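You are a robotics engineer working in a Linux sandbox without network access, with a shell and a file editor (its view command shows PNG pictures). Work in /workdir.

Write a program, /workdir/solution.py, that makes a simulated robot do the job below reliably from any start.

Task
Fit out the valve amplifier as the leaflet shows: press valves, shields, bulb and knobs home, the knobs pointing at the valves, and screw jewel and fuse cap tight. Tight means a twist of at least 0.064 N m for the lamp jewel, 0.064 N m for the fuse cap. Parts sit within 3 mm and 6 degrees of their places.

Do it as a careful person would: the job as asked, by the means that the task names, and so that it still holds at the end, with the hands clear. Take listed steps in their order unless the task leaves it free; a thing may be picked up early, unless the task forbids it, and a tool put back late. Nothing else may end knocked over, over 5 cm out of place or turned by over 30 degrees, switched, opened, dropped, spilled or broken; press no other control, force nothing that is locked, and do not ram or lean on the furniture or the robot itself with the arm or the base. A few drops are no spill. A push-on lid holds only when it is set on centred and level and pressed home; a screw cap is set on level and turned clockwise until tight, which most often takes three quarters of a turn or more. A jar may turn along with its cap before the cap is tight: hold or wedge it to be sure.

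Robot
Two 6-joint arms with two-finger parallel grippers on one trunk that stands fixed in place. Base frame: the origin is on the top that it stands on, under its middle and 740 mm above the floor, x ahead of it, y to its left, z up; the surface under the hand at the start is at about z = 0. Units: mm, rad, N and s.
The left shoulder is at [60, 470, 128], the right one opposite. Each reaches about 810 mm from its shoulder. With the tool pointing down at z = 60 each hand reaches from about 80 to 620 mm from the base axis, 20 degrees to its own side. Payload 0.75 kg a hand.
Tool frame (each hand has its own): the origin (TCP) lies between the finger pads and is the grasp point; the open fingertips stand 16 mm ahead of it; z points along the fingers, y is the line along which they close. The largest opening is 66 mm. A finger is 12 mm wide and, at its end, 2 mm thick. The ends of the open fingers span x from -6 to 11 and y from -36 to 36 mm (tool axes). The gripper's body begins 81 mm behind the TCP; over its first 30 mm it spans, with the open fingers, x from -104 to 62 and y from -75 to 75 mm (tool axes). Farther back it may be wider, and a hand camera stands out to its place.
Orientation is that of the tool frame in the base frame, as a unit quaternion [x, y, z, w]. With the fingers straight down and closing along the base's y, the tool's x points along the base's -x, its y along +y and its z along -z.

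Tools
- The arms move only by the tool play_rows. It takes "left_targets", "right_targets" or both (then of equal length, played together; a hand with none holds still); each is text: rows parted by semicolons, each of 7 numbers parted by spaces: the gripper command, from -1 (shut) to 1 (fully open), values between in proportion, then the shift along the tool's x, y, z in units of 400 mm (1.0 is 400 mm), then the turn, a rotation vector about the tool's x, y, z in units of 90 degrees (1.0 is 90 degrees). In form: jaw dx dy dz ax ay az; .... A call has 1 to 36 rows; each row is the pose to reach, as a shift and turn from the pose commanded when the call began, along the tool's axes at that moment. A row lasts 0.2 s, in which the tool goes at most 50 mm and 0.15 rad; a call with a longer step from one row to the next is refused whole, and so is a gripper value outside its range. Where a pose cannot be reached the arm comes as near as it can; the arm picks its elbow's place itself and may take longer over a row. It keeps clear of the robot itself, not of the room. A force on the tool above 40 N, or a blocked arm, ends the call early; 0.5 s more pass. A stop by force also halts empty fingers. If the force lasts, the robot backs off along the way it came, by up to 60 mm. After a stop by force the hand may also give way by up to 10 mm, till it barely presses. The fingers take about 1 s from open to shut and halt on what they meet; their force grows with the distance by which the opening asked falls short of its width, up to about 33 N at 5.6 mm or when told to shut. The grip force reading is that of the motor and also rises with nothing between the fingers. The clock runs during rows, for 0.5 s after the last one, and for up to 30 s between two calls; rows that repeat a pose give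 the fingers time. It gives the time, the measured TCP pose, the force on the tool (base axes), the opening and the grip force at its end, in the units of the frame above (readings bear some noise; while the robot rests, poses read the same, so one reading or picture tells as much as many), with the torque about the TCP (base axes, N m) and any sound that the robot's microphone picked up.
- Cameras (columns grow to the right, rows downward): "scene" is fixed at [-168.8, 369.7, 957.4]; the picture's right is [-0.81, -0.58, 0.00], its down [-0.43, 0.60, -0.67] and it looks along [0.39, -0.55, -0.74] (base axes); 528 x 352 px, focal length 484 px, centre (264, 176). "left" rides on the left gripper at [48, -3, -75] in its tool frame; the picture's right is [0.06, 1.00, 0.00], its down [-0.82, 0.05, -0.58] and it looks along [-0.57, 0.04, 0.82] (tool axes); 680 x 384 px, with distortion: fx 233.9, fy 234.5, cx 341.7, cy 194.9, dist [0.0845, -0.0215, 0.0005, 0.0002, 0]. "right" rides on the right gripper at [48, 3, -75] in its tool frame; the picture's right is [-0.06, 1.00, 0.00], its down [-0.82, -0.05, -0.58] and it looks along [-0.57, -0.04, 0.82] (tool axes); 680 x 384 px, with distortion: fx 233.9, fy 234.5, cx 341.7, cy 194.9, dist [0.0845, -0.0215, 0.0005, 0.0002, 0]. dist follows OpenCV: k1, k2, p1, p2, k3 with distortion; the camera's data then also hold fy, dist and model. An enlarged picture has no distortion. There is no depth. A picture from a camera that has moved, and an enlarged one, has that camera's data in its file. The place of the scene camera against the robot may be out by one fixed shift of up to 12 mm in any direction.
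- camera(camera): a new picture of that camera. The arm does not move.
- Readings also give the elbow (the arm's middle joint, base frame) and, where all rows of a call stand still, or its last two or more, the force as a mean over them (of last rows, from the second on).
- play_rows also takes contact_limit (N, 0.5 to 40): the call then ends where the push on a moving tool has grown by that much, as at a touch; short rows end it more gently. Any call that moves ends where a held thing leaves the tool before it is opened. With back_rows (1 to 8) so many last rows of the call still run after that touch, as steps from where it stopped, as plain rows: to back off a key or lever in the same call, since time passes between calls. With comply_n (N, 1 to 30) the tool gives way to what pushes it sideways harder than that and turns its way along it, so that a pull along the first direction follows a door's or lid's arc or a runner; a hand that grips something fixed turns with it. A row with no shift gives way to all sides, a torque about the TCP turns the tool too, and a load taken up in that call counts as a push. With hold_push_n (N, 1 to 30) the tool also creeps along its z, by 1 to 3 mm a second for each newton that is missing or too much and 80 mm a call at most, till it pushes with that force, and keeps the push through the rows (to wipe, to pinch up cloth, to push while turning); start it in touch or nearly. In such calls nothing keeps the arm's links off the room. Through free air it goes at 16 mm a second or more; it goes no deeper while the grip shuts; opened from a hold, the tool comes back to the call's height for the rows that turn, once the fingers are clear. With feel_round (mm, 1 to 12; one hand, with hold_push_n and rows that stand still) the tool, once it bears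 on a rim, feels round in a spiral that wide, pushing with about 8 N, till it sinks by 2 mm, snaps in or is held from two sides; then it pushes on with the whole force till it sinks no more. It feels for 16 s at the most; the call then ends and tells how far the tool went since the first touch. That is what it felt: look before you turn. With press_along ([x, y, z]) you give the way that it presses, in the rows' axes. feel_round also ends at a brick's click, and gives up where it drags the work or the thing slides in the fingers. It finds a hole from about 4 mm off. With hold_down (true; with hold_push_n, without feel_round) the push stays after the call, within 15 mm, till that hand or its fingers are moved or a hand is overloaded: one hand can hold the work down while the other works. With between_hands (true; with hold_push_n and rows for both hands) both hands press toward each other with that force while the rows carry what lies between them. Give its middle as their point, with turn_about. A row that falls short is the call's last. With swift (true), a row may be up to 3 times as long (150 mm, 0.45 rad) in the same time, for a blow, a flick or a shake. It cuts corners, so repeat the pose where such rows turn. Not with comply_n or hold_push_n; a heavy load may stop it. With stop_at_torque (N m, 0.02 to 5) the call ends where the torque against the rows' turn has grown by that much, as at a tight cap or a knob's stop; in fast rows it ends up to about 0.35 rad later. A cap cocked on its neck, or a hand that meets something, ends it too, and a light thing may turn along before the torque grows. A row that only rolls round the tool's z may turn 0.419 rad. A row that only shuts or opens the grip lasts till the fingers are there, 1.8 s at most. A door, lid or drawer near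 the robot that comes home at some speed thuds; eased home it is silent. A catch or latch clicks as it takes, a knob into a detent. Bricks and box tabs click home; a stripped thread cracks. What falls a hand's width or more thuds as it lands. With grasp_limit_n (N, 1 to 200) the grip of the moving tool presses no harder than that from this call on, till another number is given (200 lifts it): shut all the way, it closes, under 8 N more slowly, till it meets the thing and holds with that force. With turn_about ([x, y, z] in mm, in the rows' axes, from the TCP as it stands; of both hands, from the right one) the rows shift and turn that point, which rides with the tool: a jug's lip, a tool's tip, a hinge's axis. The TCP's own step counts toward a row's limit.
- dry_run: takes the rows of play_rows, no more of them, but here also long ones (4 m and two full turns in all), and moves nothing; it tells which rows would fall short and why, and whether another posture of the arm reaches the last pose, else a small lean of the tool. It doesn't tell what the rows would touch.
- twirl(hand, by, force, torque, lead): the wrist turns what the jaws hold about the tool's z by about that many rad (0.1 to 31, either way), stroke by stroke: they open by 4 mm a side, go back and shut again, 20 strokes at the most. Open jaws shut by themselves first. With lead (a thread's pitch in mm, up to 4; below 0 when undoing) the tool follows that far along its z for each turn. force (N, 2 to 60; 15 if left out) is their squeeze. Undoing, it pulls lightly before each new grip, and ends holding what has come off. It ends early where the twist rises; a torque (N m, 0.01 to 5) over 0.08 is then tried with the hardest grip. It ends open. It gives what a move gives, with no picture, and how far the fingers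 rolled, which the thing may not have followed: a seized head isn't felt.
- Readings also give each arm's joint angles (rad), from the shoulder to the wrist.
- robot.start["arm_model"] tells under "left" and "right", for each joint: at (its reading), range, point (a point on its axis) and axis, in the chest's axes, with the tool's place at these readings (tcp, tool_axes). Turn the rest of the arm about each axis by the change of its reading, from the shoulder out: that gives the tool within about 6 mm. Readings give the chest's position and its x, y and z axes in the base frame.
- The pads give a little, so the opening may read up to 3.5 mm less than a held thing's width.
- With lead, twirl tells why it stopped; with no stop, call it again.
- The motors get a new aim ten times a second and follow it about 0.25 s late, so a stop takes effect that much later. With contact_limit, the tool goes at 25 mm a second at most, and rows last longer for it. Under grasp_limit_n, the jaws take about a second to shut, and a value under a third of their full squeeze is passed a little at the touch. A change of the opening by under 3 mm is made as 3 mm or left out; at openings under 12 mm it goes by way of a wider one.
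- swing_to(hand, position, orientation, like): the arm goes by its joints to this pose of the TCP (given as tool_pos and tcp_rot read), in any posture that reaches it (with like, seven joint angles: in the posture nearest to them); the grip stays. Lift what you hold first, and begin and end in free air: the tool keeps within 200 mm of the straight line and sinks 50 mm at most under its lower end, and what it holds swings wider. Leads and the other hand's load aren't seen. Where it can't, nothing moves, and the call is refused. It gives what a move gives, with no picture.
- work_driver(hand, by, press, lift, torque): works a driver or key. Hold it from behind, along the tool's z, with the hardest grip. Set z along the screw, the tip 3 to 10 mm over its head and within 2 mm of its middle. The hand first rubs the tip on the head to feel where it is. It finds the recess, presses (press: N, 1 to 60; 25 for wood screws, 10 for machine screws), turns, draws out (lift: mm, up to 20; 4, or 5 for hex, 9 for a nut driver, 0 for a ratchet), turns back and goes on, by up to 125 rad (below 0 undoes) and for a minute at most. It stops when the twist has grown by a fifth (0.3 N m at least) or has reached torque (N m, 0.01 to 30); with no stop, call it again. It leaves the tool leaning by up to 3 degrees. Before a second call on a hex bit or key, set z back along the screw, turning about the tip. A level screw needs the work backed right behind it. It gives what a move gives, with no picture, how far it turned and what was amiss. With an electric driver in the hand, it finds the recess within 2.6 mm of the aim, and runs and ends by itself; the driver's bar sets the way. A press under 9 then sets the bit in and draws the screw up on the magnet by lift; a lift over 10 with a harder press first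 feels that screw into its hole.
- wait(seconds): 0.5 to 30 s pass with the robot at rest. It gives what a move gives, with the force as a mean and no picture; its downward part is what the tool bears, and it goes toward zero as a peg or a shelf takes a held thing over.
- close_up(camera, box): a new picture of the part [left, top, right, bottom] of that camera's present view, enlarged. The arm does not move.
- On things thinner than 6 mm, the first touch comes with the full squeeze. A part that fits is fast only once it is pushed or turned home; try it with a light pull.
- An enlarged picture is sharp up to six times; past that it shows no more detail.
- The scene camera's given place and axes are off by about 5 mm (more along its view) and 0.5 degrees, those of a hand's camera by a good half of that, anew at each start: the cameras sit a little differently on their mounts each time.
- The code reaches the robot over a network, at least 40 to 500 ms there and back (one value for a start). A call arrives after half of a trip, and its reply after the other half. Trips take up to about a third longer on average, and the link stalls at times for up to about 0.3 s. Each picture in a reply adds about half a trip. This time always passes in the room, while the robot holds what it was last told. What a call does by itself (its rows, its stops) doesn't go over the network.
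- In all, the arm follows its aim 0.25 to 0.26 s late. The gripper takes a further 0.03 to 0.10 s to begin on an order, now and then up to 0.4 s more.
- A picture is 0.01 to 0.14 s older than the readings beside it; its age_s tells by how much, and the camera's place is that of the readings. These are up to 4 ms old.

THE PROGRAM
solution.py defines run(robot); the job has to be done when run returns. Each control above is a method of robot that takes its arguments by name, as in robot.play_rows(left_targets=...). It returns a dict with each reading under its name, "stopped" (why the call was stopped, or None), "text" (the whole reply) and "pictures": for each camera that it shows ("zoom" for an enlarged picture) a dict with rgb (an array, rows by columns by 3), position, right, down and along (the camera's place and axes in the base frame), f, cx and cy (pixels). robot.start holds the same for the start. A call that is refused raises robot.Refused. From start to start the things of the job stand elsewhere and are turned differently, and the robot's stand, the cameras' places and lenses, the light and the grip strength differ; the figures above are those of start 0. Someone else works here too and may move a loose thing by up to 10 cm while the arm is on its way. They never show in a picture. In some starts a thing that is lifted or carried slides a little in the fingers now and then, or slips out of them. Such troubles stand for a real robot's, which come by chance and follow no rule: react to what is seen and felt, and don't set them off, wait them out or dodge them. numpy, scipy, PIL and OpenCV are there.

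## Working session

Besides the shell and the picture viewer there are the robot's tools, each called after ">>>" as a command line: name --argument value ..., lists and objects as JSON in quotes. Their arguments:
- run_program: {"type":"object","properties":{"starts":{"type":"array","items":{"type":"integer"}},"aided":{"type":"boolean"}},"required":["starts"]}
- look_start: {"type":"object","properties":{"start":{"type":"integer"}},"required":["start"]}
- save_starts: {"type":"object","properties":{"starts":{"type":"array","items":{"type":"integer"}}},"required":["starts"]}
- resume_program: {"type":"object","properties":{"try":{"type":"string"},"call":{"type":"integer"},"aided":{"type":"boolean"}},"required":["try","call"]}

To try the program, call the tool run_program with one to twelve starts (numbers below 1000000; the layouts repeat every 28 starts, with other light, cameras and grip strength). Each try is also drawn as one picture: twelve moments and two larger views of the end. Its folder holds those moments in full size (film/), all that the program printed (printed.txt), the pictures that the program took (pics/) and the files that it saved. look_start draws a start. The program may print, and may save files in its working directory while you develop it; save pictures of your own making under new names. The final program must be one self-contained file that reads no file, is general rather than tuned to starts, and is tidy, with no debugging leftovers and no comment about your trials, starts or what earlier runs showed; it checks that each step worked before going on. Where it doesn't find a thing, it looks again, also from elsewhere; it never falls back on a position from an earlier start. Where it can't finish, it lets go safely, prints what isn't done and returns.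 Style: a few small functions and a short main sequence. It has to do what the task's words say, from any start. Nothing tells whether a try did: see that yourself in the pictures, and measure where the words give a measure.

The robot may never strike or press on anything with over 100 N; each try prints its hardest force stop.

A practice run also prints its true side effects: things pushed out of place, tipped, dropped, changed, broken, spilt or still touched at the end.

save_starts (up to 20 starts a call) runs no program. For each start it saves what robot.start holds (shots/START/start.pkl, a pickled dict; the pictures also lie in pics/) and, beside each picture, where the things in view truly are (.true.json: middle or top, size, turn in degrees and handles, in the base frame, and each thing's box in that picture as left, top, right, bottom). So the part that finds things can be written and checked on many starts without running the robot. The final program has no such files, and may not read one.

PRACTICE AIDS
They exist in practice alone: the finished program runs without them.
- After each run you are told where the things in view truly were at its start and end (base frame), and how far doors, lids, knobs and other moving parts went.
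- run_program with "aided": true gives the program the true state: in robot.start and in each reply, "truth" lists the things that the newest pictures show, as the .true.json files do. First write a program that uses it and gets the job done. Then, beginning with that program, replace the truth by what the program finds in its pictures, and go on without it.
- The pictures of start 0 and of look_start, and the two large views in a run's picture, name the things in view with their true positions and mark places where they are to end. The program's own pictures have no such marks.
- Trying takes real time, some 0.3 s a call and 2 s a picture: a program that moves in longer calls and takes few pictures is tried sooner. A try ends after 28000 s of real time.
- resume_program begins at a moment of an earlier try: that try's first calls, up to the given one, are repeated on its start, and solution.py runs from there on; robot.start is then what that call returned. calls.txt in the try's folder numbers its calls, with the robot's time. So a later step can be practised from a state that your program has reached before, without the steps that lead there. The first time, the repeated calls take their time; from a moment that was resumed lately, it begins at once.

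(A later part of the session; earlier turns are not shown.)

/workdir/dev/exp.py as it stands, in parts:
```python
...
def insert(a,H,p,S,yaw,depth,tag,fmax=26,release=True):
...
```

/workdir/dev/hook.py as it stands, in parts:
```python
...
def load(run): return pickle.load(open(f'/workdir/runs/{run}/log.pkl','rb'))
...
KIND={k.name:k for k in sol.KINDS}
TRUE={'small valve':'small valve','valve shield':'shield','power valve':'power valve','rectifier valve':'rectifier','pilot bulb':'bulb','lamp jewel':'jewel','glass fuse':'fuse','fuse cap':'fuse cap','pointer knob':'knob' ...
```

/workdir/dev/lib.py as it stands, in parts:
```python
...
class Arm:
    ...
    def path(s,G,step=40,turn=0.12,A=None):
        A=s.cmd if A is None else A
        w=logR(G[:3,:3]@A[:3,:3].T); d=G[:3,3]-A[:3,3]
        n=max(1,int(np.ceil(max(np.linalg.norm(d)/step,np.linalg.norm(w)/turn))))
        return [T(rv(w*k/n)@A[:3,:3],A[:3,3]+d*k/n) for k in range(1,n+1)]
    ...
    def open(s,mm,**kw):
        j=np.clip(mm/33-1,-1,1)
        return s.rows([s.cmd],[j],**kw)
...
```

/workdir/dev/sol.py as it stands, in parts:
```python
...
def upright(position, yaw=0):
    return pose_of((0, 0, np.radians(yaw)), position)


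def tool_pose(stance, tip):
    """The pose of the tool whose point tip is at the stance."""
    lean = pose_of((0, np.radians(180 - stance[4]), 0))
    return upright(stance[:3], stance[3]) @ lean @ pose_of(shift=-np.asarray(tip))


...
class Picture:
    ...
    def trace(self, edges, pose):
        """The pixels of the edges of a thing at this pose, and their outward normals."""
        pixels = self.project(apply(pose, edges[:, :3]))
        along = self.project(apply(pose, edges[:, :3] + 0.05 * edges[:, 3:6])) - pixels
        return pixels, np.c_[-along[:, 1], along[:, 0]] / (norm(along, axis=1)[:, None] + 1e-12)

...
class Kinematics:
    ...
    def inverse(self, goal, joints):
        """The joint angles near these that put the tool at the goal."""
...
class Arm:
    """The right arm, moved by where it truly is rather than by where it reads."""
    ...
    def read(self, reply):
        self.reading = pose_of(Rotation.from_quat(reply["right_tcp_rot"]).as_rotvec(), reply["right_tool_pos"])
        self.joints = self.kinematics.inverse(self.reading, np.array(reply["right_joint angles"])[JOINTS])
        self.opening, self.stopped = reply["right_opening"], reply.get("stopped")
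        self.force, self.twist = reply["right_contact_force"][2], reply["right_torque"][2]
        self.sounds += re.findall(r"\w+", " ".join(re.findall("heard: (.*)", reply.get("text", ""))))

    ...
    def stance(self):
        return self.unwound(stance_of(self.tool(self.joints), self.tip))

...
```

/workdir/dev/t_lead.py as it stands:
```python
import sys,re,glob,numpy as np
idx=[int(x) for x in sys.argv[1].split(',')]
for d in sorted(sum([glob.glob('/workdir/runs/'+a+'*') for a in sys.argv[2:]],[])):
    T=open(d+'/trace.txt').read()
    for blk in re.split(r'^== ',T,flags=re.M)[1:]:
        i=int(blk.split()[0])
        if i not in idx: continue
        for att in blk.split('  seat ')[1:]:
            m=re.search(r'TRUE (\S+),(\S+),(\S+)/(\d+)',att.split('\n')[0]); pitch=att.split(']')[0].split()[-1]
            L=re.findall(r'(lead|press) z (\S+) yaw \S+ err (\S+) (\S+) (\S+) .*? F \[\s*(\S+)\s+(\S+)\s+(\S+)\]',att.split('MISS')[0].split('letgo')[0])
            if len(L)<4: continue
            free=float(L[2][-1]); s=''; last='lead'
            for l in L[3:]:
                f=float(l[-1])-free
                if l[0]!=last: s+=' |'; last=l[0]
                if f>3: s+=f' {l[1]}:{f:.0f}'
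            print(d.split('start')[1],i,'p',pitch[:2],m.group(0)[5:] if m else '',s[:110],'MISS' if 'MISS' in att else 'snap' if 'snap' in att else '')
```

>>> run_program --starts '[45,46,47,39,41,36]' --aided true

```text
start 45: the program ran to its end; ended at 582 s after 362 calls; force stops 0; side effects: none; picture: runs/035_start45/film.png
truly, at the start (base frame, mm): glass fuse middle [377.0, -426.0, 24.0], turned -82.0 degrees; small valve middle [292.0, 14.0, 43.0], turned -90.0 degrees; valve shield middle [275.0, -495.0, 40.0], turned -82.0 degrees; small valve middle [377.0, 15.0, 43.0], turned -90.0 degrees; valve shield middle [354.0, -484.0, 40.0], turned -82.0 degrees; small valve middle [461.0, 16.0, 43.0], turned -90.0 degrees; valve shield middle [434.0, -472.0, 40.0], turned -82.0 degrees; power valve middle [291.0, 68.0, 49.0], turned -90.0 degrees; power valve middle [376.0, 69.0, 49.0], turned -90.0 degrees; rectifier valve middle [461.0, 70.0, 57.0], turned -90.0 degrees; lamp jewel middle [317.0, -434.0, 20.0], turned -82.0 degrees; fuse cap middle [436.0, -418.0, 17.0], turned -82.0 degrees; pointer knob middle [216.0, -48.0, 8.0], turned -75.0 degrees; pointer knob middle [239.0, -128.0, 8.0], turned -103.0 degrees; pointer knob middle [248.0, -208.0, 8.0], turned -83.0 degrees; pointer knob middle [170.0, -215.0, 8.0], turned -36.0 degrees
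truly, at the end (base frame, mm): glass fuse middle [377.0, -426.0, 24.0], turned -82.0 degrees; valve shield middle [378.0, -176.0, 83.0], turned -5.0 degrees; valve shield middle [378.0, -130.0, 83.0], turned -39.0 degrees; small valve middle [378.0, -176.0, 82.0], turned -99.0 degrees; valve shield middle [378.0, -84.0, 83.0], turned -38.0 degrees; power valve middle [378.0, -228.0, 94.0], turned -115.0 degrees; power valve middle [378.0, -280.0, 94.0], turned -109.0 degrees; rectifier valve middle [378.0, -334.0, 102.0], turned -120.0 degrees; pilot bulb middle [258.0, -443.0, 21.0], turned -82.0 degrees; lamp jewel middle [317.0, -434.0, 20.0], turned -82.0 degrees; fuse cap middle [436.0, -418.0, 17.0], turned -82.0 degrees; pointer knob middle [216.0, -48.0, 8.0], turned -75.0 degrees; pointer knob middle [239.0, -128.0, 8.0], turned -103.0 degrees; pointer knob middle [248.0, -208.0, 8.0], turned -83.0 degrees; pointer knob middle [170.0, -215.0, 8.0], turned -36.0 degrees; pointer knob middle [245.0, -300.0, 8.0], turned -106.0 degrees

start 46: the program ran to its end; ended at 490 s after 359 calls; force stops 0; side effects: none; picture: runs/035_start46/film.png
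truly, at the start (base frame, mm): glass fuse middle [359.0, -441.0, 24.0], turned -57.0 degrees; small valve middle [263.0, 7.0, 43.0], turned -89.0 degrees; valve shield middle [297.0, -547.0, 40.0], turned -57.0 degrees; small valve middle [348.0, 8.0, 43.0], turned -89.0 degrees; valve shield middle [364.0, -503.0, 40.0], turned -57.0 degrees; small valve middle [433.0, 9.0, 43.0], turned -89.0 degrees; valve shield middle [431.0, -459.0, 40.0], turned -57.0 degrees; power valve middle [262.0, 61.0, 49.0], turned -89.0 degrees; power valve middle [347.0, 62.0, 49.0], turned -89.0 degrees; rectifier valve middle [432.0, 63.0, 57.0], turned -89.0 degrees; pilot bulb middle [259.0, -507.0, 21.0], turned -57.0 degrees; lamp jewel middle [309.0, -474.0, 20.0], turned -57.0 degrees; fuse cap middle [409.0, -408.0, 17.0], turned -57.0 degrees; pointer knob middle [150.0, -205.0, 8.0], turned -87.0 degrees; pointer knob middle [282.0, -229.0, 8.0], turned -106.0 degrees; pointer knob middle [214.0, -129.0, 8.0], turned -51.0 degrees
truly, at the end (base frame, mm): glass fuse middle [359.0, -441.0, 24.0], turned -57.0 degrees; valve shield middle [378.0, -130.0, 83.0], turned 13.0 degrees; valve shield middle [378.0, -176.0, 83.0], turned -1.0 degrees; small valve middle [378.0, -176.0, 82.0], turned -99.0 degrees; valve shield middle [378.0, -84.0, 83.0], turned -5.0 degrees; power valve middle [379.0, -228.0, 94.0], turned -119.0 degrees; power valve middle [378.0, -280.0, 94.0], turned -110.0 degrees; rectifier valve middle [378.0, -334.0, 102.0], turned -120.0 degrees; pilot bulb middle [259.0, -507.0, 21.0], turned -57.0 degrees; lamp jewel middle [309.0, -474.0, 20.0], turned -57.0 degrees; fuse cap middle [409.0, -408.0, 17.0], turned -57.0 degrees; pointer knob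 middle [150.0, -205.0, 8.0], turned -87.0 degrees; pointer knob middle [282.0, -229.0, 8.0], turned -106.0 degrees; pointer knob middle [214.0, -129.0, 8.0], turned -51.0 degrees; pointer knob middle [236.0, -279.0, 8.0], turned -12.0 degrees; pointer knob middle [174.0, -268.0, 8.0], turned -134.0 degrees

start 47: the program ran to its end; ended at 548 s after 382 calls; force stops 0; side effects: none; picture: runs/035_start47/film.png
truly, at the start (base frame, mm): glass fuse middle [335.0, -434.0, 24.0], turned -106.0 degrees; small valve middle [243.0, 9.0, 43.0], turned -87.0 degrees; valve shield middle [214.0, -456.0, 40.0], turned -106.0 degrees; small valve middle [328.0, 13.0, 43.0], turned -87.0 degrees; valve shield middle [291.0, -478.0, 40.0], turned -106.0 degrees; small valve middle [413.0, 17.0, 43.0], turned -87.0 degrees; valve shield middle [368.0, -500.0, 40.0], turned -106.0 degrees; power valve middle [240.0, 63.0, 49.0], turned -87.0 degrees; power valve middle [325.0, 67.0, 49.0], turned -87.0 degrees; rectifier valve middle [410.0, 71.0, 57.0], turned -87.0 degrees; lamp jewel middle [277.0, -418.0, 20.0], turned -106.0 degrees; fuse cap middle [393.0, -450.0, 17.0], turned -106.0 degrees; pointer knob middle [280.0, -172.0, 8.0], turned -97.0 degrees; pointer knob middle [193.0, -162.0, 8.0], turned -142.0 degrees; pointer knob middle [276.0, -276.0, 8.0], turned -70.0 degrees; pointer knob middle [180.0, -216.0, 8.0], turned -73.0 degrees
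truly, at the end (base frame, mm): glass fuse middle [335.0, -434.0, 24.0], turned -106.0 degrees; valve shield middle [378.0, -176.0, 83.0], turned -77.0 degrees; valve shield middle [378.0, -84.0, 83.0], turned -54.0 degrees; small valve middle [378.0, -176.0, 82.0], turned -97.0 degrees; valve shield middle [378.0, -130.0, 83.0], turned -38.0 degrees; power valve middle [378.0, -228.0, 94.0], turned -114.0 degrees; power valve middle [379.0, -280.0, 94.0], turned -108.0 degrees; rectifier valve middle [379.0, -335.0, 102.0], turned -87.0 degrees; lamp jewel middle [277.0, -418.0, 20.0], turned -106.0 degrees; fuse cap middle [393.0, -450.0, 17.0], turned -106.0 degrees; pointer knob middle [280.0, -172.0, 8.0], turned -97.0 degrees; pointer knob middle [193.0, -162.0, 8.0], turned -142.0 degrees; pointer knob middle [276.0, -276.0, 8.0], turned -70.0 degrees; pointer knob middle [180.0, -216.0, 8.0], turned -73.0 degrees; pointer knob middle [175.0, -272.0, 8.0], turned -125.0 degrees; ukulele leaflet middle [617.0, 440.0, 133.0], turned -90.0 degrees
8 rectifier: the hand does not get down to it;

start 39: the program ran to its end; ended at 512 s after 368 calls; force stops 0; side effects: none; picture: runs/035_start39/film.png
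truly, at the start (base frame, mm): glass fuse middle [388.0, -401.0, 24.0], turned -82.0 degrees; small valve middle [180.0, 20.0, 43.0], turned -89.0 degrees; valve shield middle [286.0, -469.0, 40.0], turned -82.0 degrees; small valve middle [265.0, 21.0, 43.0], turned -89.0 degrees; valve shield middle [365.0, -458.0, 40.0], turned -82.0 degrees; small valve middle [350.0, 22.0, 43.0], turned -89.0 degrees; valve shield middle [445.0, -447.0, 40.0], turned -82.0 degrees; power valve middle [180.0, 74.0, 49.0], turned -89.0 degrees; power valve middle [265.0, 75.0, 49.0], turned -89.0 degrees; rectifier valve middle [350.0, 76.0, 57.0], turned -89.0 degrees; pilot bulb middle [269.0, -417.0, 21.0], turned -82.0 degrees; lamp jewel middle [328.0, -409.0, 20.0], turned -82.0 degrees; fuse cap middle [447.0, -392.0, 17.0], turned -82.0 degrees; pointer knob middle [147.0, -220.0, 8.0], turned -91.0 degrees; pointer knob middle [193.0, -111.0, 8.0], turned -153.0 degrees; pointer knob middle [225.0, -201.0, 8.0], turned -81.0 degrees
truly, at the end (base frame, mm): glass fuse middle [388.0, -401.0, 24.0], turned -82.0 degrees; valve shield middle [378.0, -84.0, 83.0], turned -41.0 degrees; valve shield middle [378.0, -130.0, 83.0], turned -37.0 degrees; small valve middle [378.0, -176.0, 82.0], turned -99.0 degrees; valve shield middle [378.0, -176.0, 83.0], turned -75.0 degrees; power valve middle [378.0, -229.0, 95.0], turned -78.0 degrees; power valve middle [378.0, -280.0, 94.0], turned -109.0 degrees; rectifier valve middle [376.0, -335.0, 103.0], turned -121.0 degrees; pilot bulb middle [269.0, -417.0, 21.0], turned -82.0 degrees; lamp jewel middle [328.0, -409.0, 20.0], turned -82.0 degrees; fuse cap middle [447.0, -393.0, 17.0], turned -82.0 degrees; pointer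 knob middle [147.0, -220.0, 8.0], turned -91.0 degrees; pointer knob middle [193.0, -111.0, 8.0], turned -153.0 degrees; pointer knob middle [225.0, -201.0, 8.0], turned -81.0 degrees; pointer knob middle [195.0, -285.0, 8.0], turned 3.0 degrees; pointer knob middle [256.0, -258.0, 8.0], turned -87.0 degrees

start 41: the program ran to its end; ended at 578 s after 360 calls; force stops 0; side effects: none; picture: runs/035_start41/film.png
truly, at the start (base frame, mm): glass fuse middle [329.0, -455.0, 24.0], turned -88.0 degrees; small valve middle [261.0, 19.0, 43.0], turned -100.0 degrees; valve shield middle [221.0, -512.0, 40.0], turned -88.0 degrees; small valve middle [345.0, 4.0, 43.0], turned -100.0 degrees; valve shield middle [301.0, -510.0, 40.0], turned -88.0 degrees; small valve middle [429.0, -11.0, 43.0], turned -100.0 degrees; valve shield middle [381.0, -507.0, 40.0], turned -88.0 degrees; power valve middle [271.0, 72.0, 49.0], turned -100.0 degrees; power valve middle [355.0, 57.0, 49.0], turned -100.0 degrees; rectifier valve middle [438.0, 42.0, 57.0], turned -100.0 degrees; lamp jewel middle [269.0, -457.0, 20.0], turned -88.0 degrees; fuse cap middle [389.0, -453.0, 17.0], turned -88.0 degrees; pointer knob middle [279.0, -206.0, 8.0], turned -33.0 degrees; pointer knob middle [239.0, -134.0, 8.0], turned -143.0 degrees; pointer knob middle [220.0, -208.0, 8.0], turned -52.0 degrees; pointer knob middle [186.0, -264.0, 8.0], turned -1.0 degrees
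truly, at the end (base frame, mm): glass fuse middle [329.0, -455.0, 24.0], turned -88.0 degrees; valve shield middle [378.0, -176.0, 83.0], turned -39.0 degrees; valve shield middle [378.0, -84.0, 83.0], turned -36.0 degrees; small valve middle [378.0, -176.0, 82.0], turned -130.0 degrees; valve shield middle [378.0, -130.0, 83.0], turned -40.0 degrees; power valve middle [379.0, -228.0, 94.0], turned -130.0 degrees; power valve middle [378.0, -280.0, 94.0], turned -120.0 degrees; rectifier valve middle [378.0, -334.0, 102.0], turned -120.0 degrees; lamp jewel middle [269.0, -457.0, 20.0], turned -88.0 degrees; fuse cap middle [389.0, -453.0, 17.0], turned -88.0 degrees; pointer knob middle [279.0, -206.0, 8.0], turned -33.0 degrees; pointer knob middle [239.0, -134.0, 8.0], turned -143.0 degrees; pointer knob middle [220.0, -208.0, 8.0], turned -52.0 degrees; pointer knob middle [186.0, -264.0, 8.0], turned -1.0 degrees; pointer knob middle [171.0, -329.0, 8.0], turned -131.0 degrees; ukulele leaflet middle [617.0, 440.0, 133.0], turned -90.0 degrees

start 36: the program ran to its end; ended at 478 s after 365 calls; force stops 0; side effects: none; picture: runs/035_start36/film.png
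truly, at the start (base frame, mm): glass fuse middle [353.0, -463.0, 24.0], turned -95.0 degrees; small valve middle [282.0, 10.0, 43.0], turned -92.0 degrees; valve shield middle [238.0, -507.0, 40.0], turned -95.0 degrees; small valve middle [366.0, 6.0, 43.0], turned -92.0 degrees; valve shield middle [318.0, -514.0, 40.0], turned -95.0 degrees; small valve middle [451.0, 3.0, 43.0], turned -92.0 degrees; valve shield middle [398.0, -522.0, 40.0], turned -95.0 degrees; power valve middle [284.0, 64.0, 49.0], turned -92.0 degrees; power valve middle [369.0, 60.0, 49.0], turned -92.0 degrees; rectifier valve middle [454.0, 57.0, 57.0], turned -92.0 degrees; lamp jewel middle [293.0, -458.0, 20.0], turned -95.0 degrees; fuse cap middle [413.0, -469.0, 17.0], turned -95.0 degrees; pointer knob middle [163.0, -180.0, 8.0], turned -61.0 degrees; pointer knob middle [244.0, -158.0, 8.0], turned -108.0 degrees; pointer knob middle [279.0, -247.0, 8.0], turned -82.0 degrees; pointer knob middle [192.0, -264.0, 8.0], turned -28.0 degrees
truly, at the end (base frame, mm): glass fuse middle [353.0, -463.0, 24.0], turned -95.0 degrees; valve shield middle [378.0, -176.0, 83.0], turned -38.0 degrees; valve shield middle [378.0, -84.0, 83.0], turned -37.0 degrees; small valve middle [378.0, -176.0, 82.0], turned -104.0 degrees; valve shield middle [378.0, -130.0, 83.0], turned -38.0 degrees; power valve middle [378.0, -228.0, 94.0], turned -122.0 degrees; power valve middle [377.0, -281.0, 95.0], turned -113.0 degrees; rectifier valve middle [377.0, -335.0, 102.0], turned -113.0 degrees; lamp jewel middle [293.0, -458.0, 20.0], turned -95.0 degrees; fuse cap middle [413.0, -469.0, 17.0], turned -95.0 degrees; pointer knob middle [163.0, -180.0, 8.0], turned -61.0 degrees; pointer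 knob middle [244.0, -158.0, 8.0], turned -108.0 degrees; pointer knob middle [279.0, -247.0, 8.0], turned -82.0 degrees; pointer knob middle [192.0, -264.0, 8.0], turned -28.0 degrees; pointer knob middle [244.0, -380.0, 8.0], turned -137.0 degrees; ukulele leaflet middle [617.0, 440.0, 133.0], turned -90.0 degrees
```

```bash
cd /workdir && python dev/summ.py 035; python dev/t_lead.py 0,1,2 035 | cut -c1-130;  python dev/t_lead.py 6,7,8 035 | cut -c1-150; python dev/t_big.py 8 035 034 | cut -c1-150
```

```text
035_start36 t ['429'] 6: e-2.3,-0.4,0.2/1 | 7: e-2.2,-0.2,-0.1/1
035_start39 t ['460'] 0: e-2.3,0.5,2.4/0 | 6: e-1.9,0.4,2.6/1 | 8: e-1.9,0.1,1.6/2
035_start41 t ['521'] 1: e2.0,-0.1,-0.6/1
035_start45 t ['523'] 
035_start46 t ['440'] 1: e1.8,0.0,-0.0/0 | 6: e1.8,-0.7,-0.9/0
035_start47 t ['441'] 0: e2.1,0.4,0.5/0 | 8: e0.5,1.3,0.1/3
36 0 p 0. -1.0,-0.3,0.4/1  6.4:5 4.2:11 | 0.9:16 snap
36 1 p 10 -1.1,0.4,0.4/1  6.6:6 4.1:13 | 0.4:22 snap
36 2 p 20 -0.6,-0.2,0.0/0  7.9:4 6.5:7 4.5:13 | 0.7:20 snap
39 0 p 0. -2.3,0.5,2.4/0  | 4.7:5 3.1:10 2.0:16 -1.0:20 snap
39 1 p 0. -1.7,0.7,1.4/1  6.2:4 3.9:12 | -0.2:17 snap
39 2 p 10 -0.8,0.3,0.2/1  6.9:4 4.8:8 | 0.6:9 snap
41 0 p 0. 1.1,-0.3,-0.4/0  9.4:4 6.7:10 1.3:13 snap
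41 1 p 0. 2.0,-0.1,-0.6/1  8.3:4 6.8:10 1.4:16 snap
41 2 p 10 1.1,0.2,-0.4/0  9.2:4 6.4:10 1.2:15 snap
45 0 p 0. 0.6,-0.2,0.1/0  8.1:4 5.9:10 | 1.2:15 snap
45 1 p 10 0.6,-0.7,-0.9/1  6.8:9 4.6:14 | 1.1:21 snap
45 2 p 20 0.6,-0.3,-0.6/0  7.2:7 4.9:12 | 1.0:16 snap
46 0 p 0. 1.4,0.2,-0.0/1  6.6:8 4.8:13 | 1.4:20 snap
46 1 p 0. 1.8,0.0,-0.0/0  7.0:7 4.7:12 | 1.2:18 snap
46 2 p 20 1.6,0.0,-0.4/0  9.4:10 4.3:14 | 1.0:24 snap
47 0 p 0. 2.1,0.4,0.5/0  6.8:10 3.6:15 | 0.6:21 snap
47 1 p 0. 0.7,0.3,-0.0/0  9.1:7 5.0:10 | 0.9:17 snap
47 2 p 19 1.3,0.6,-0.1/1  9.4:4 6.7:10 1.6:10 snap
36 6 p 10 -2.3,-0.4,0.2/1  9.9:4 6.0:6 | 4.8:13 3.7:17 -0.4:16 snap
36 7 p 20 -2.2,-0.2,-0.1/1  9.7:5 5.8:7 | 4.4:13 3.8:20 0.2:18 snap
36 8 p 30 -1.2,0.7,-0.5/1  10.3:4 | 5.1:11 4.1:15 3.2:20 -0.1:22 snap
39 6 p 0. -1.9,0.4,2.6/1  8.4:4 | 4.3:5 2.9:13 -2.0:17 snap
39 7 p 10 -1.4,1.1,1.3/1  5.0:6 | 3.6:14 -1.1:18 snap
39 8 p 20 -1.9,0.1,1.6/2  | 8.1:6 4.3:8 3.3:13 3.0:16 2.4:19 -1.2:19 snap
41 6 p 10 1.5,0.5,-1.4/1  11.2:4 7.3:5 | 5.8:11 4.6:18 1.0:22 snap
41 7 p 20 0.7,0.4,-0.4/1  | 6.9:6 5.5:13 4.6:18 0.8:18 snap
41 8 p 30 0.3,0.2,-0.8/1  11.3:4 | 6.1:10 5.3:14 5.0:18 0.8:16 snap
45 6 p 9. 0.8,0.1,-1.3/0  12.5:4 9.5:6 6.0:10 | 4.9:18 0.5:22 snap
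45 7 p 20 0.1,0.2,-1.1/1  10.6:4 6.9:4 | 5.3:14 4.0:21 0.4:24 snap
45 8 p 40 -0.3,-0.1,-1.1/0  10.7:4 6.8:6 | 5.8:10 5.0:14 4.3:16 4.0:21 0.5:21 snap
46 6 p 9. 1.8,-0.7,-0.9/0  10.4:7 6.4:11 | 5.3:16 1.0:21 snap
46 7 p 20 0.9,-0.2,-0.9/1  11.2:4 7.4:5 | 5.7:14 2.7:12 0.9:21 snap
46 8 p 30 1.0,-0.2,-1.0/0  7.1:6 | 5.5:11 4.9:17 4.0:20 0.4:26 snap
47 6 p 10 0.9,-0.2,-1.3/0  11.6:4 6.9:6 | 5.4:16 0.9:23 snap
47 7 p 20 1.0,0.5,-0.1/1  10.9:4 | 6.6:5 5.3:10 4.8:15 0.5:14 snap
47 8 p 29 0.5,1.3,0.1/3  9.2:4 | 6.4:5 4.6:12 4.0:17 0.2:20 snap
4_start1008 8 pitch 20. yaw 30 dip -4.4 o 35.0 35.0 TRUE 1.9,0.1,0.3/1 | snap z -0.3 e -0.5 -0.2 F -1  1 26 o 34.8 | final [0. 0. 0.] 0
4_start1037 8 pitch 30. yaw 30 dip -2.6 o 35.0 35.0 TRUE -1.1,0.2,0.3/1 | snap z -0.1 e -0.3 -0.9 F  2  1 26 o 35.0 | final [-0.5 -0.9  0. ] 1
4_start1066 8 pitch 20. yaw 30 dip -0.9 o 35.0 35.0 TRUE 0.1,-0.4,-0.8/0 | snap z 0.7 e -0.0 0.4 F  3  0 16 o 35.0 | final [0. 0. 0.] 0
4_start1097 8 pitch 30. yaw 30 dip -2.1 o 35.3 35.3 TRUE -1.4,-0.1,-0.1/1 | snap z -0.1 e -1.3 -0.7 F  3  1 21 o 35.3 | final [-2.2  0.1  1. ] 2
4_start1126 8 pitch 30. yaw 30 dip -0.7 o 35.3 35.3 TRUE -0.1,-0.1,-0.5/0 | snap z 0.6 e 1.4 -0.1 F  0 -1 23 o 35.3 | final [0. 0. 0.] 0
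4_start1157 8 pitch 20. yaw 30 dip 0.2 o 35.3 35.3 TRUE -0.4,-0.4,-1.2/0 | snap z 0.4 e -0.7 -0.3 F  2  0 24 o 35.3 | final [-0.9  0.5  0. ] 1
4_start1191 8 pitch 30. yaw 30 dip 0.4 o 35.3 35.3 TRUE -0.7,0.8,-0.3/1 | snap z -0.0 e 0.5 -0.2 F  1  2 22 o 35.3 | final [0. 0. 0.] 1
034_start42 8 pitch 30. yaw 30 dip -2.4 o 35.3 35.3 TRUE -0.9,-0.7,-0.7/0 | snap z 0.3 e -0.2 -0.5 F  3  0 25 o 35.3 | final [-1.4 -0.4  0. ] 2
034_start43 8 pitch 30. yaw 30 dip -3.8 o 35.1 35.1 TRUE -0.2,-0.2,0.3/1 | snap z -0.8 e -0.4 -1.2 F  0  0 21 o 35.1 | final [-1.4 -0.4  0. ] 1
034_start45 8 pitch 40. yaw 20 dip 0.6 o 35.2 35.2 TRUE 0.3,-0.4,-0.4/1 | snap z 0.1 e -0.4 0.2 F  3  3 21 o 35.2 | final [-1.3 -0.6  0. ] 1
034_start46 8 pitch 30. yaw 30 dip -5. o 34.7 34.7 TRUE 0.8,0.2,-0.7/0 | snap z 0.5 e -0.2 -0.0 F  0 -1 24 o 34.7 | final [0. 0. 0.] 0
034_start47 8 pitch 30. yaw 30 dip -3.8 o 35.0 35.0 TRUE 1.0,0.7,-0.0/1 | snap z 0.4 e -0.0 0.2 F -2 -1 27 o 35.0 | final [0. 0. 0.] 0
035_start36 8 pitch 30. yaw 30 dip -6.5 o 34.3 34.3 TRUE -1.2,0.7,-0.5/1 | snap z -0.1 e -0.4 -0.8 F  0  1 24 o 34.3 | final [-1.4 -0.4  0. ] 2
035_start39 8 pitch 20. yaw 30 dip -3. o 35.3 35.0 TRUE -1.9,0.1,1.6/2 | snap z -1.2 e -0.2 -0.3 F  3  1 21 o 34.6 | final [-2.2  0.1  1. ] 2
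035_start41 8 pitch 30. yaw 30 dip -0. o 35.3 35.3 TRUE 0.3,0.2,-0.8/1 | snap z 0.8 e -0.6 -1.0 F  2  1 18 o 35.3 | final [0. 0. 0.] 1
035_start45 8 pitch 40. yaw 20 dip -0.2 o 35.2 35.2 TRUE -0.3,-0.1,-1.1/0 | snap z 0.5 e -0.5 -0.2 F  2  2 23 o 35.2 | final [0. 0. 0.] 1
035_start46 8 pitch 30. yaw 30 dip -4.7 o 34.7 34.7 TRUE 1.0,-0.2,-1.0/0 | snap z 0.4 e -0.3 -0.0 F  2  1 28 o 34.6 | final [0. 0. 0.] 0
035_start47 8 pitch 30. yaw 30 dip -5. o 35.0 35.0 TRUE 0.5,1.3,0.1/3 | snap z 0.2 e 0.1 -1.8 F -1 -1 22 o 34.6 | final [ 0.4 -1.4  0. ] 2
```

```bash
cd /workdir && cat > dev/t_mover.py <<'E'
from hook import *
import glob,re
from numpy.linalg import norm
for d in sorted(sum([glob.glob('/workdir/runs/'+a+'*') for a in sys.argv[1:]],[])):
    T=open(d+'/trace.txt').read()
    if 'not where' not in T and 'not found' not in T: continue
    L=load(os.path.basename(d)); seen=[]
    for r in L:
        for t in r['truth'] or []:
            c=np.array(t['centre'])
            if t['name'] in TRUE or 'board' in t['name'] or 'block' in t['name']:
                if c[2]<58 and not any(n==t['name'] and norm(c-o)<2.5 for n,o in seen):
                    if r['n']>30: print(d[-9:],r['n'],r['tag'],t['name'],c,t['yaw'],t['tilt'],'nearest old',min([(round(norm(c-o)),o.tolist()) for n,o in seen if n==t['name']],default=None))
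                    seen.append((t['name'],c))
E
python dev/t_mover.py 032 034 028_start33 028_start39 | cut -c1-170
```

```text
8_start33 759 lookout pointer knob [ 178. -178.    8.] -32.0 0 nearest old (12, [181.0, -190.0, 8.0])
8_start33 829 lookout pointer knob [ 181. -179.    8.] -60.0 0 nearest old (3, [178.0, -178.0, 8.0])
8_start33 865 take pointer knob [ 269. -215.    8.] -68.0 0 nearest old (69, [258.0, -147.0, 8.0])
8_start39 726 lookout pointer knob [ 180. -272.    8.] -91.0 0 nearest old (20, [195.0, -285.0, 8.0])
2_start32 685 take pointer knob [ 251. -130.    8.] -90.0 0 nearest old (77, [230.0, -204.0, 8.0])
2_start36 718 take pointer knob [232. -94.   8.] -110.0 0 nearest old (65, [244.0, -158.0, 8.0])
2_start39 661 take pointer knob [ 158. -141.    8.] -69.0 0 nearest old (46, [193.0, -111.0, 8.0])
2_start57 414 take lamp jewel [ 368. -425.   20.] -79.0 0 nearest old (73, [297.0, -408.0, 20.0])
start1037 506 hover fuse cap [ 395. -440.   17.] -78.0 0 nearest old (55, [415.0, -389.0, 17.0])
start1066 537 take fuse cap [ 364. -463.   17.] -96.0 0 nearest old (79, [437.0, -432.0, 17.0])
4_start47 682 hover fuse cap [ 396. -451.   17.] -106.0 0 nearest old (3, [393.0, -450.0, 17.0])
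```

```bash
cd /workdir && sed -n '/^== 3 /,/^== 4 /p' runs/034_start47/trace.txt | grep -E "pic|TROUBLE|survey|took" | cut -c1-260; python - <<'E'
import re,glob,numpy as np,collections
S=collections.defaultdict(list)
for d in sorted(glob.glob('runs/03[245]_*')):
    for blk in re.split(r'^== ',open(d+'/trace.txt').read(),flags=re.M)[1:]:
        kind=blk.split('\n')[1].split(' (')[0]; P=collections.defaultdict(list)
        for n,l,c in re.findall(r'pic(\d+) take like (\S+) crisp (\S+)',blk): P[int(n)].append(float(l)+float(c))
        for n in P: S[kind].append((round(max(P[n]),2),d[-7:].strip('_start'),n))
for k,v in S.items(): print(k,len(v),sorted(v)[:7])
E
```

```text
  pic29 take like 0.00 crisp 0.00 at [ -88.  -268.6  -43.5] head 0 tilt 0.0
  pic29 take like 0.00 crisp 0.00 at [ -98.  -278.6  -43.5] head 0 tilt 0.0
TROUBLE shield: it is not where it was seen
  survey [('sh', -165, -247), ('sh', -88, -269), ('sh', -11, -290), ('je', -103, -209), ('fu', 13, -241), ('bu', -161, -192), ('fu', -45, -225), ('kn', -206, -60), ('kn', -201, -7), ('kn', -187, 51), ('kn', -105, -68), ('kn', -100, 38), ('re', 33, 283), ('po',
  pic33 take like 1.00 crisp 1.00 at [ -86.8 -268.4  -43.5] head 0 tilt 0.0
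  pic33 take like 1.00 crisp 1.00 at [ -86.8 -268.4  -43.5] head 0 tilt 0.0
  pic34 take like 1.00 crisp 1.00 at [ -86.5 -268.4  -43.4] head 0 tilt 0.0
  pic34 take like 1.00 crisp 1.00 at [ -86.5 -268.4  -43.4] head 0 tilt 0.0
  took, opening 24.5 held [ 2.1  0.  55.1] grasp [ -87. -268.    2.   -0.    0.] yaw 50 head 0
small valve 182 [(0.67, '60', 17), (0.68, '39', 18), (0.76, '1157', 20), (0.79, '39', 15), (0.81, '39', 18), (0.85, '39', 15), (0.91, '1157', 14)]
shield 181 [(0.0, '47', 29), (1.64, '39', 30), (1.64, '39', 30), (1.68, '46', 23), (1.72, '39', 24), (1.73, '39', 24), (1.73, '46', 29)]
power valve 120 [(0.76, '43', 33), (0.77, '39', 33), (0.89, '1191', 32), (0.93, '72', 32), (0.95, '1157', 32), (0.98, '32', 35), (1.0, '39', 33)]
rectifier 68 [(1.38, '39', 39), (1.41, '39', 40), (1.41, '42', 38), (1.45, '45', 41), (1.47, '45', 38), (1.52, '1097', 38), (1.52, '33', 43)]
bulb 50 [(1.63, '39', 42), (1.69, '39', 43), (1.79, '72', 40), (1.81, '1157', 41), (1.81, '33', 45), (1.83, '1157', 40), (1.84, '1157', 44)]
jewel 50 [(0.03, '57', 44), (1.32, '39', 46), (1.89, '33', 48), (1.91, '1008', 43), (1.91, '1008', 44), (1.92, '47', 60), (1.92, '63', 44)]
fuse 48 [(1.43, '1037', 46), (1.44, '39', 48), (1.48, '33', 51), (1.5, '1126', 46), (1.5, '66', 47), (1.52, '1097', 52), (1.52, '60', 46)]
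fuse cap 51 [(0.16, '1066', 50), (0.26, '1037', 49), (1.17, '39', 52), (1.2, '57', 54), (1.27, '39', 51), (1.4, '1126', 50), (1.43, '31', 49)]
knob 246 [(0.03, '32', 59), (0.04, '36', 62), (0.07, '39', 58), (1.25, '63', 65), (1.35, '39', 67), (1.36, '39', 61), (1.37, '40', 66)]
```

```bash
cd /workdir && cat dev/show2.py; grep -n -B3 -A8 "^== 3 " runs/034_start47/trace.txt | cut -c1-170; python dev/show2.py 1 034s47:29,33 032s60:17 032s39:18 034s1157:20 034s43:33
```

```text
"""show2.py k run:idx,idx ... : fit in green, expected in cyan"""
from hook import *
k=float(sys.argv[1]); ims=[]
for a in sys.argv[2:]:
    run,sel=a.split(':'); L=load(run.replace('s','_start'))
    idx=[i for i,r in enumerate(L) if r['tag']==sel] if not sel[0].isdigit() else [int(x) for x in sel.split(',')]
    for i in idx:
        r=L[i]; p=pic(r); im=draw(p,[(KIND[n],P,t) for n,P,t in r['marks']],mask=False)
        if 'expected' in r and not r['marks']:
            P=np.linalg.inv(p.camera)@r['expected'][1]
            for u,v in p.trace(p.outline(KIND[r['expected'][0]],P,30),P)[0]: cv2.circle(im,(int(u),int(v)),1,(255,255,0),-1)
        cv2.putText(im,f'{run}:{i}',(5,25),0,.9,(255,255,0),2); ims.append(cv2.resize(im,None,fx=k,fy=k,interpolation=cv2.INTER_AREA))
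cv2.imwrite('/workdir/view/a.png',mont(ims,min(len(ims),int(1700/(680*k)))))
352-    274 letgo z 2.1 yaw 40 err 1.4 1.8 6.2 0.3 -0.8 push 0 F [5 4 7] T -0.03 o 19.2
353-    276 right hand out of reach, approached as far as the arm can: row 3 (row 3: the arm can't take that pose from this posture; short by 5.0 mm and 0.0 rad)
354-    276 letgo z 39.6 yaw 41 err -0.1 1.7 -34.1 1.1 -1.2 push 0 F [1 1 0] T 0.06 o 28.3
355:== 3 call 276 t 377
356-shield (0, 126)
357-    277 right hand out of reach, approached as far as the arm can: row 1 (row 1: the arm can't take that pose from this posture; short by 41.0 mm and 0.0 rad)
358-    277 take z 45.6 yaw 41 err 0.6 2.8 -78.4 0.7 -0.4 push 0 F [ 1  1 -1] T 0.08 o 28.3
359-    278 right hand out of reach, approached as far as the arm can: row 1 (row 1: the arm can't take that pose from this posture; short by 28.0 mm and 0.105 ra
360-    278 take z 47.2 yaw 40 err 87.3 302.9 -76.8 42.5 49.8 push 0 F [ 2  2 -1] T 0.15 o 28.3
361-  pic29 take like 0.00 crisp 0.00 at [ -88.  -268.6  -43.5] head 0 tilt 0.0
362-  pic29 take like 0.00 crisp 0.00 at [ -98.  -278.6  -43.5] head 0 tilt 0.0
363-TROUBLE shield: it is not where it was seen
```

View /workdir/view/a.png

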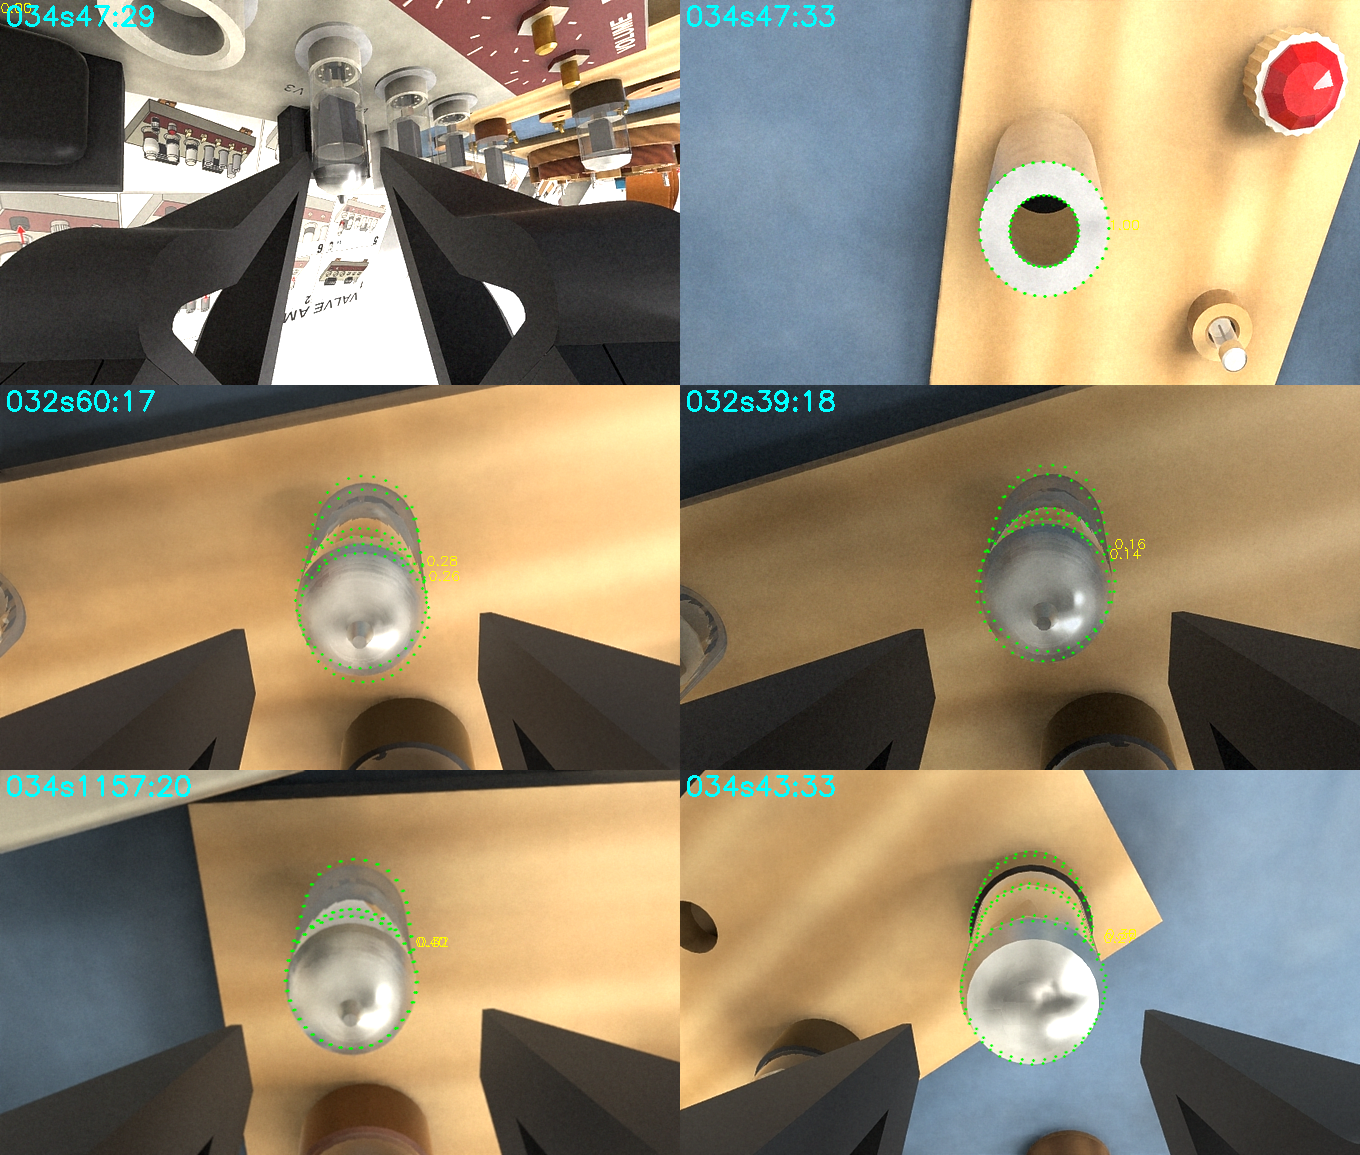

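```bash
cd /workdir && grep -h -o "row [0-9]*: [^;]*;" runs/03[245]_*/trace.txt | sed 's/row [0-9]*: //' | sort | uniq -c; grep -c "out of reach" runs/03[245]_*/trace.txt | grep -v ":0" | tr '\n' ' '; grep -A1 "out of reach" runs/03[245]_*/trace.txt | grep -v 034_start47 | cut -c1-215 | sed 's/right hand out of reach, approached as far as the arm can//' | head -50
python - <<'E'
import sys; sys.path.insert(0,'/workdir/dev')
from hook import *
import glob
J=np.array([r['joints'] for d in glob.glob('/workdir/runs/03[245]_*') for r in load(os.path.basename(d))])
print(np.percentile(J,[0,.2,1,5,50,95,99,99.8,100],axis=0))
st=pickle.load(open('/workdir/shots/0/start.pkl','rb')); print(sol.Kinematics(st).limits.T)
E
```

```text
      5 the arm can't take that pose from this posture;
      1 the arm would meet the robot's body;
runs/034_start1157/trace.txt:1 runs/034_start47/trace.txt:5 runs/034_start1157/trace.txt:    385 : row 1 (row 1: the arm would meet the robot's body; short by 7.0 mm and 0.0 rad)
runs/034_start1157/trace.txt-    385 take z -15.4 yaw 70 err 0.4 0.9 8.1 0.0 0.6 push 0 F [-1  0  2] T 0.06 o 22.1
--
--
--
--
[[-0.29 -0.75  0.58 -1.64  0.05 -1.54]
 [-0.28 -0.75  0.63 -0.7   0.24 -1.14]
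 [-0.19 -0.75  0.72 -0.56  0.51 -0.76]
 [-0.04 -0.61  0.92 -0.54  0.76 -0.54]
 [ 0.8   0.04  1.78 -0.01  1.32  0.05]
 [ 1.23  0.71  2.42  0.13  1.76  1.41]
 [ 1.31  0.81  2.65  0.3   1.99  2.06]
 [ 1.4   0.85  2.72  0.42  2.02  2.28]
 [ 1.4   0.9   2.76  0.72  2.05  2.81]]
[[-3.05 -1.82  0.03 -3.05 -1.83 -3.05]
 [ 3.05  1.22  3.11  3.05  2.2   3.05]]
```

```bash
cd /workdir && cat > dev/t_sing.py <<'E'
from hook import *
st=pickle.load(open('/workdir/shots/0/start.pkl','rb'))
class R: start=st
arm=sol.Arm(R); arm.chassis=sol.upright((378,-210,51.5)); J0=arm.joints
def js(stance,tip):
    j=np.array([0.7,0,1.6,0,1.3,0]); 
    for p in np.linspace(0,stance[4],6):
        s=np.r_[stance[:4],p]; j=arm.kinematics.inverse(arm.chassis@sol.tool_pose(s,tip),j)
    return j
for name,place,yaw in (('small valve',(0,34),40),('power valve',(0,-18),40),('power valve',(0,-70),40),('rectifier',(0,-124),30),('rectifier',(0,-124),20),('knob',(-56,-48),0),('knob',(-56,-4),0),('jewel',(-56,-91),0),('jewel',(-56,-91),63),('fuse cap',(-56,-133),30),('fuse cap',(-56,-133),-49),('fuse cap',(-56,-133),86)):
    k=KIND[name]; out=''
    for pitch in (20,30,40,50):
        tip=sol.PADS+k.grasp*np.array([np.sin(np.radians(pitch)),0,np.cos(np.radians(pitch))])
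        a,b=js(np.r_[place,k.home,yaw,pitch],tip),js(np.r_[place,135,yaw,pitch],tip)
        out+=f' | p{pitch} low {a[3]:.2f} {a[4]:.2f} high {b[3]:.2f} {b[4]:.2f}'
    print(name[:5],place,yaw,out)
E
python dev/t_sing.py
```

```text
small (0, 34) 40  | p20 low -0.03 0.73 high -0.02 1.16 | p30 low -0.07 0.47 high -0.04 0.92 | p40 low -0.22 0.20 high -0.07 0.67 | p50 low 0.56 -0.11 high -0.15 0.41
power (0, -18) 40  | p20 low 0.03 0.78 high 0.02 1.23 | p30 low 0.06 0.54 high 0.04 1.00 | p40 low 0.17 0.28 high 0.07 0.76 | p50 low 1.75 0.06 high 0.12 0.52
power (0, -70) 40  | p20 low 0.10 0.77 high 0.07 1.23 | p30 low 0.21 0.55 high 0.13 1.02 | p40 low 0.52 0.33 high 0.22 0.80 | p50 low 1.54 0.21 high 0.39 0.59
recti (0, -124) 30  | p20 low 0.07 0.81 high 0.05 1.27 | p30 low 0.15 0.59 high 0.10 1.07 | p40 low 0.36 0.36 high 0.17 0.85 | p50 low 1.18 0.18 high 0.29 0.64
recti (0, -124) 20  | p20 low -0.03 0.80 high -0.02 1.27 | p30 low -0.07 0.58 high -0.04 1.06 | p40 low -0.17 0.34 high -0.08 0.84 | p50 low -0.90 0.10 high -0.14 0.61
knob (-56, -48) 0  | p20 low -0.37 0.79 high -0.27 1.23 | p30 low -0.66 0.71 high -0.46 1.12 | p40 low -1.01 0.71 high -0.69 1.05 | p50 low -1.32 0.79 high -0.93 1.03
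knob (-56, -4) 0  | p20 low -0.38 0.83 high -0.29 1.25 | p30 low -0.66 0.76 high -0.48 1.16 | p40 low -0.97 0.77 high -0.70 1.09 | p50 low -1.26 0.85 high -0.94 1.08
jewel (-56, -91) 0  | p20 low -0.33 0.78 high -0.24 1.21 | p30 low -0.62 0.68 high -0.42 1.09 | p40 low -0.99 0.66 high -0.65 1.01 | p50 low -1.34 0.74 high -0.91 0.98
jewel (-56, -91) 63  | p20 low 0.31 0.76 high 0.23 1.20 | p30 low 0.60 0.65 high 0.40 1.07 | p40 low 0.99 0.62 high 0.63 0.98 | p50 low 1.38 0.69 high 0.89 0.94
fuse  (-56, -133) 30  | p20 low 0.05 0.71 high 0.04 1.14 | p30 low 0.12 0.50 high 0.07 0.95 | p40 low 0.32 0.27 high 0.12 0.76 | p50 low 1.69 0.12 high 0.23 0.55
fuse  (-56, -133) -49  | p20 low -0.40 1.07 high -0.35 1.45 | p30 low -0.58 1.12 high -0.52 1.47 | p40 low -0.74 1.20 high -0.68 1.51 | p50 low -0.87 1.29 high -0.82 1.57
fuse  (-56, -133) 86  | p20 low 0.40 0.98 high 0.34 1.37 | p30 low 0.63 0.99 high 0.53 1.35 | p40 low 0.83 1.05 high 0.71 1.37 | p50 low 1.00 1.14 high 0.89 1.41
```

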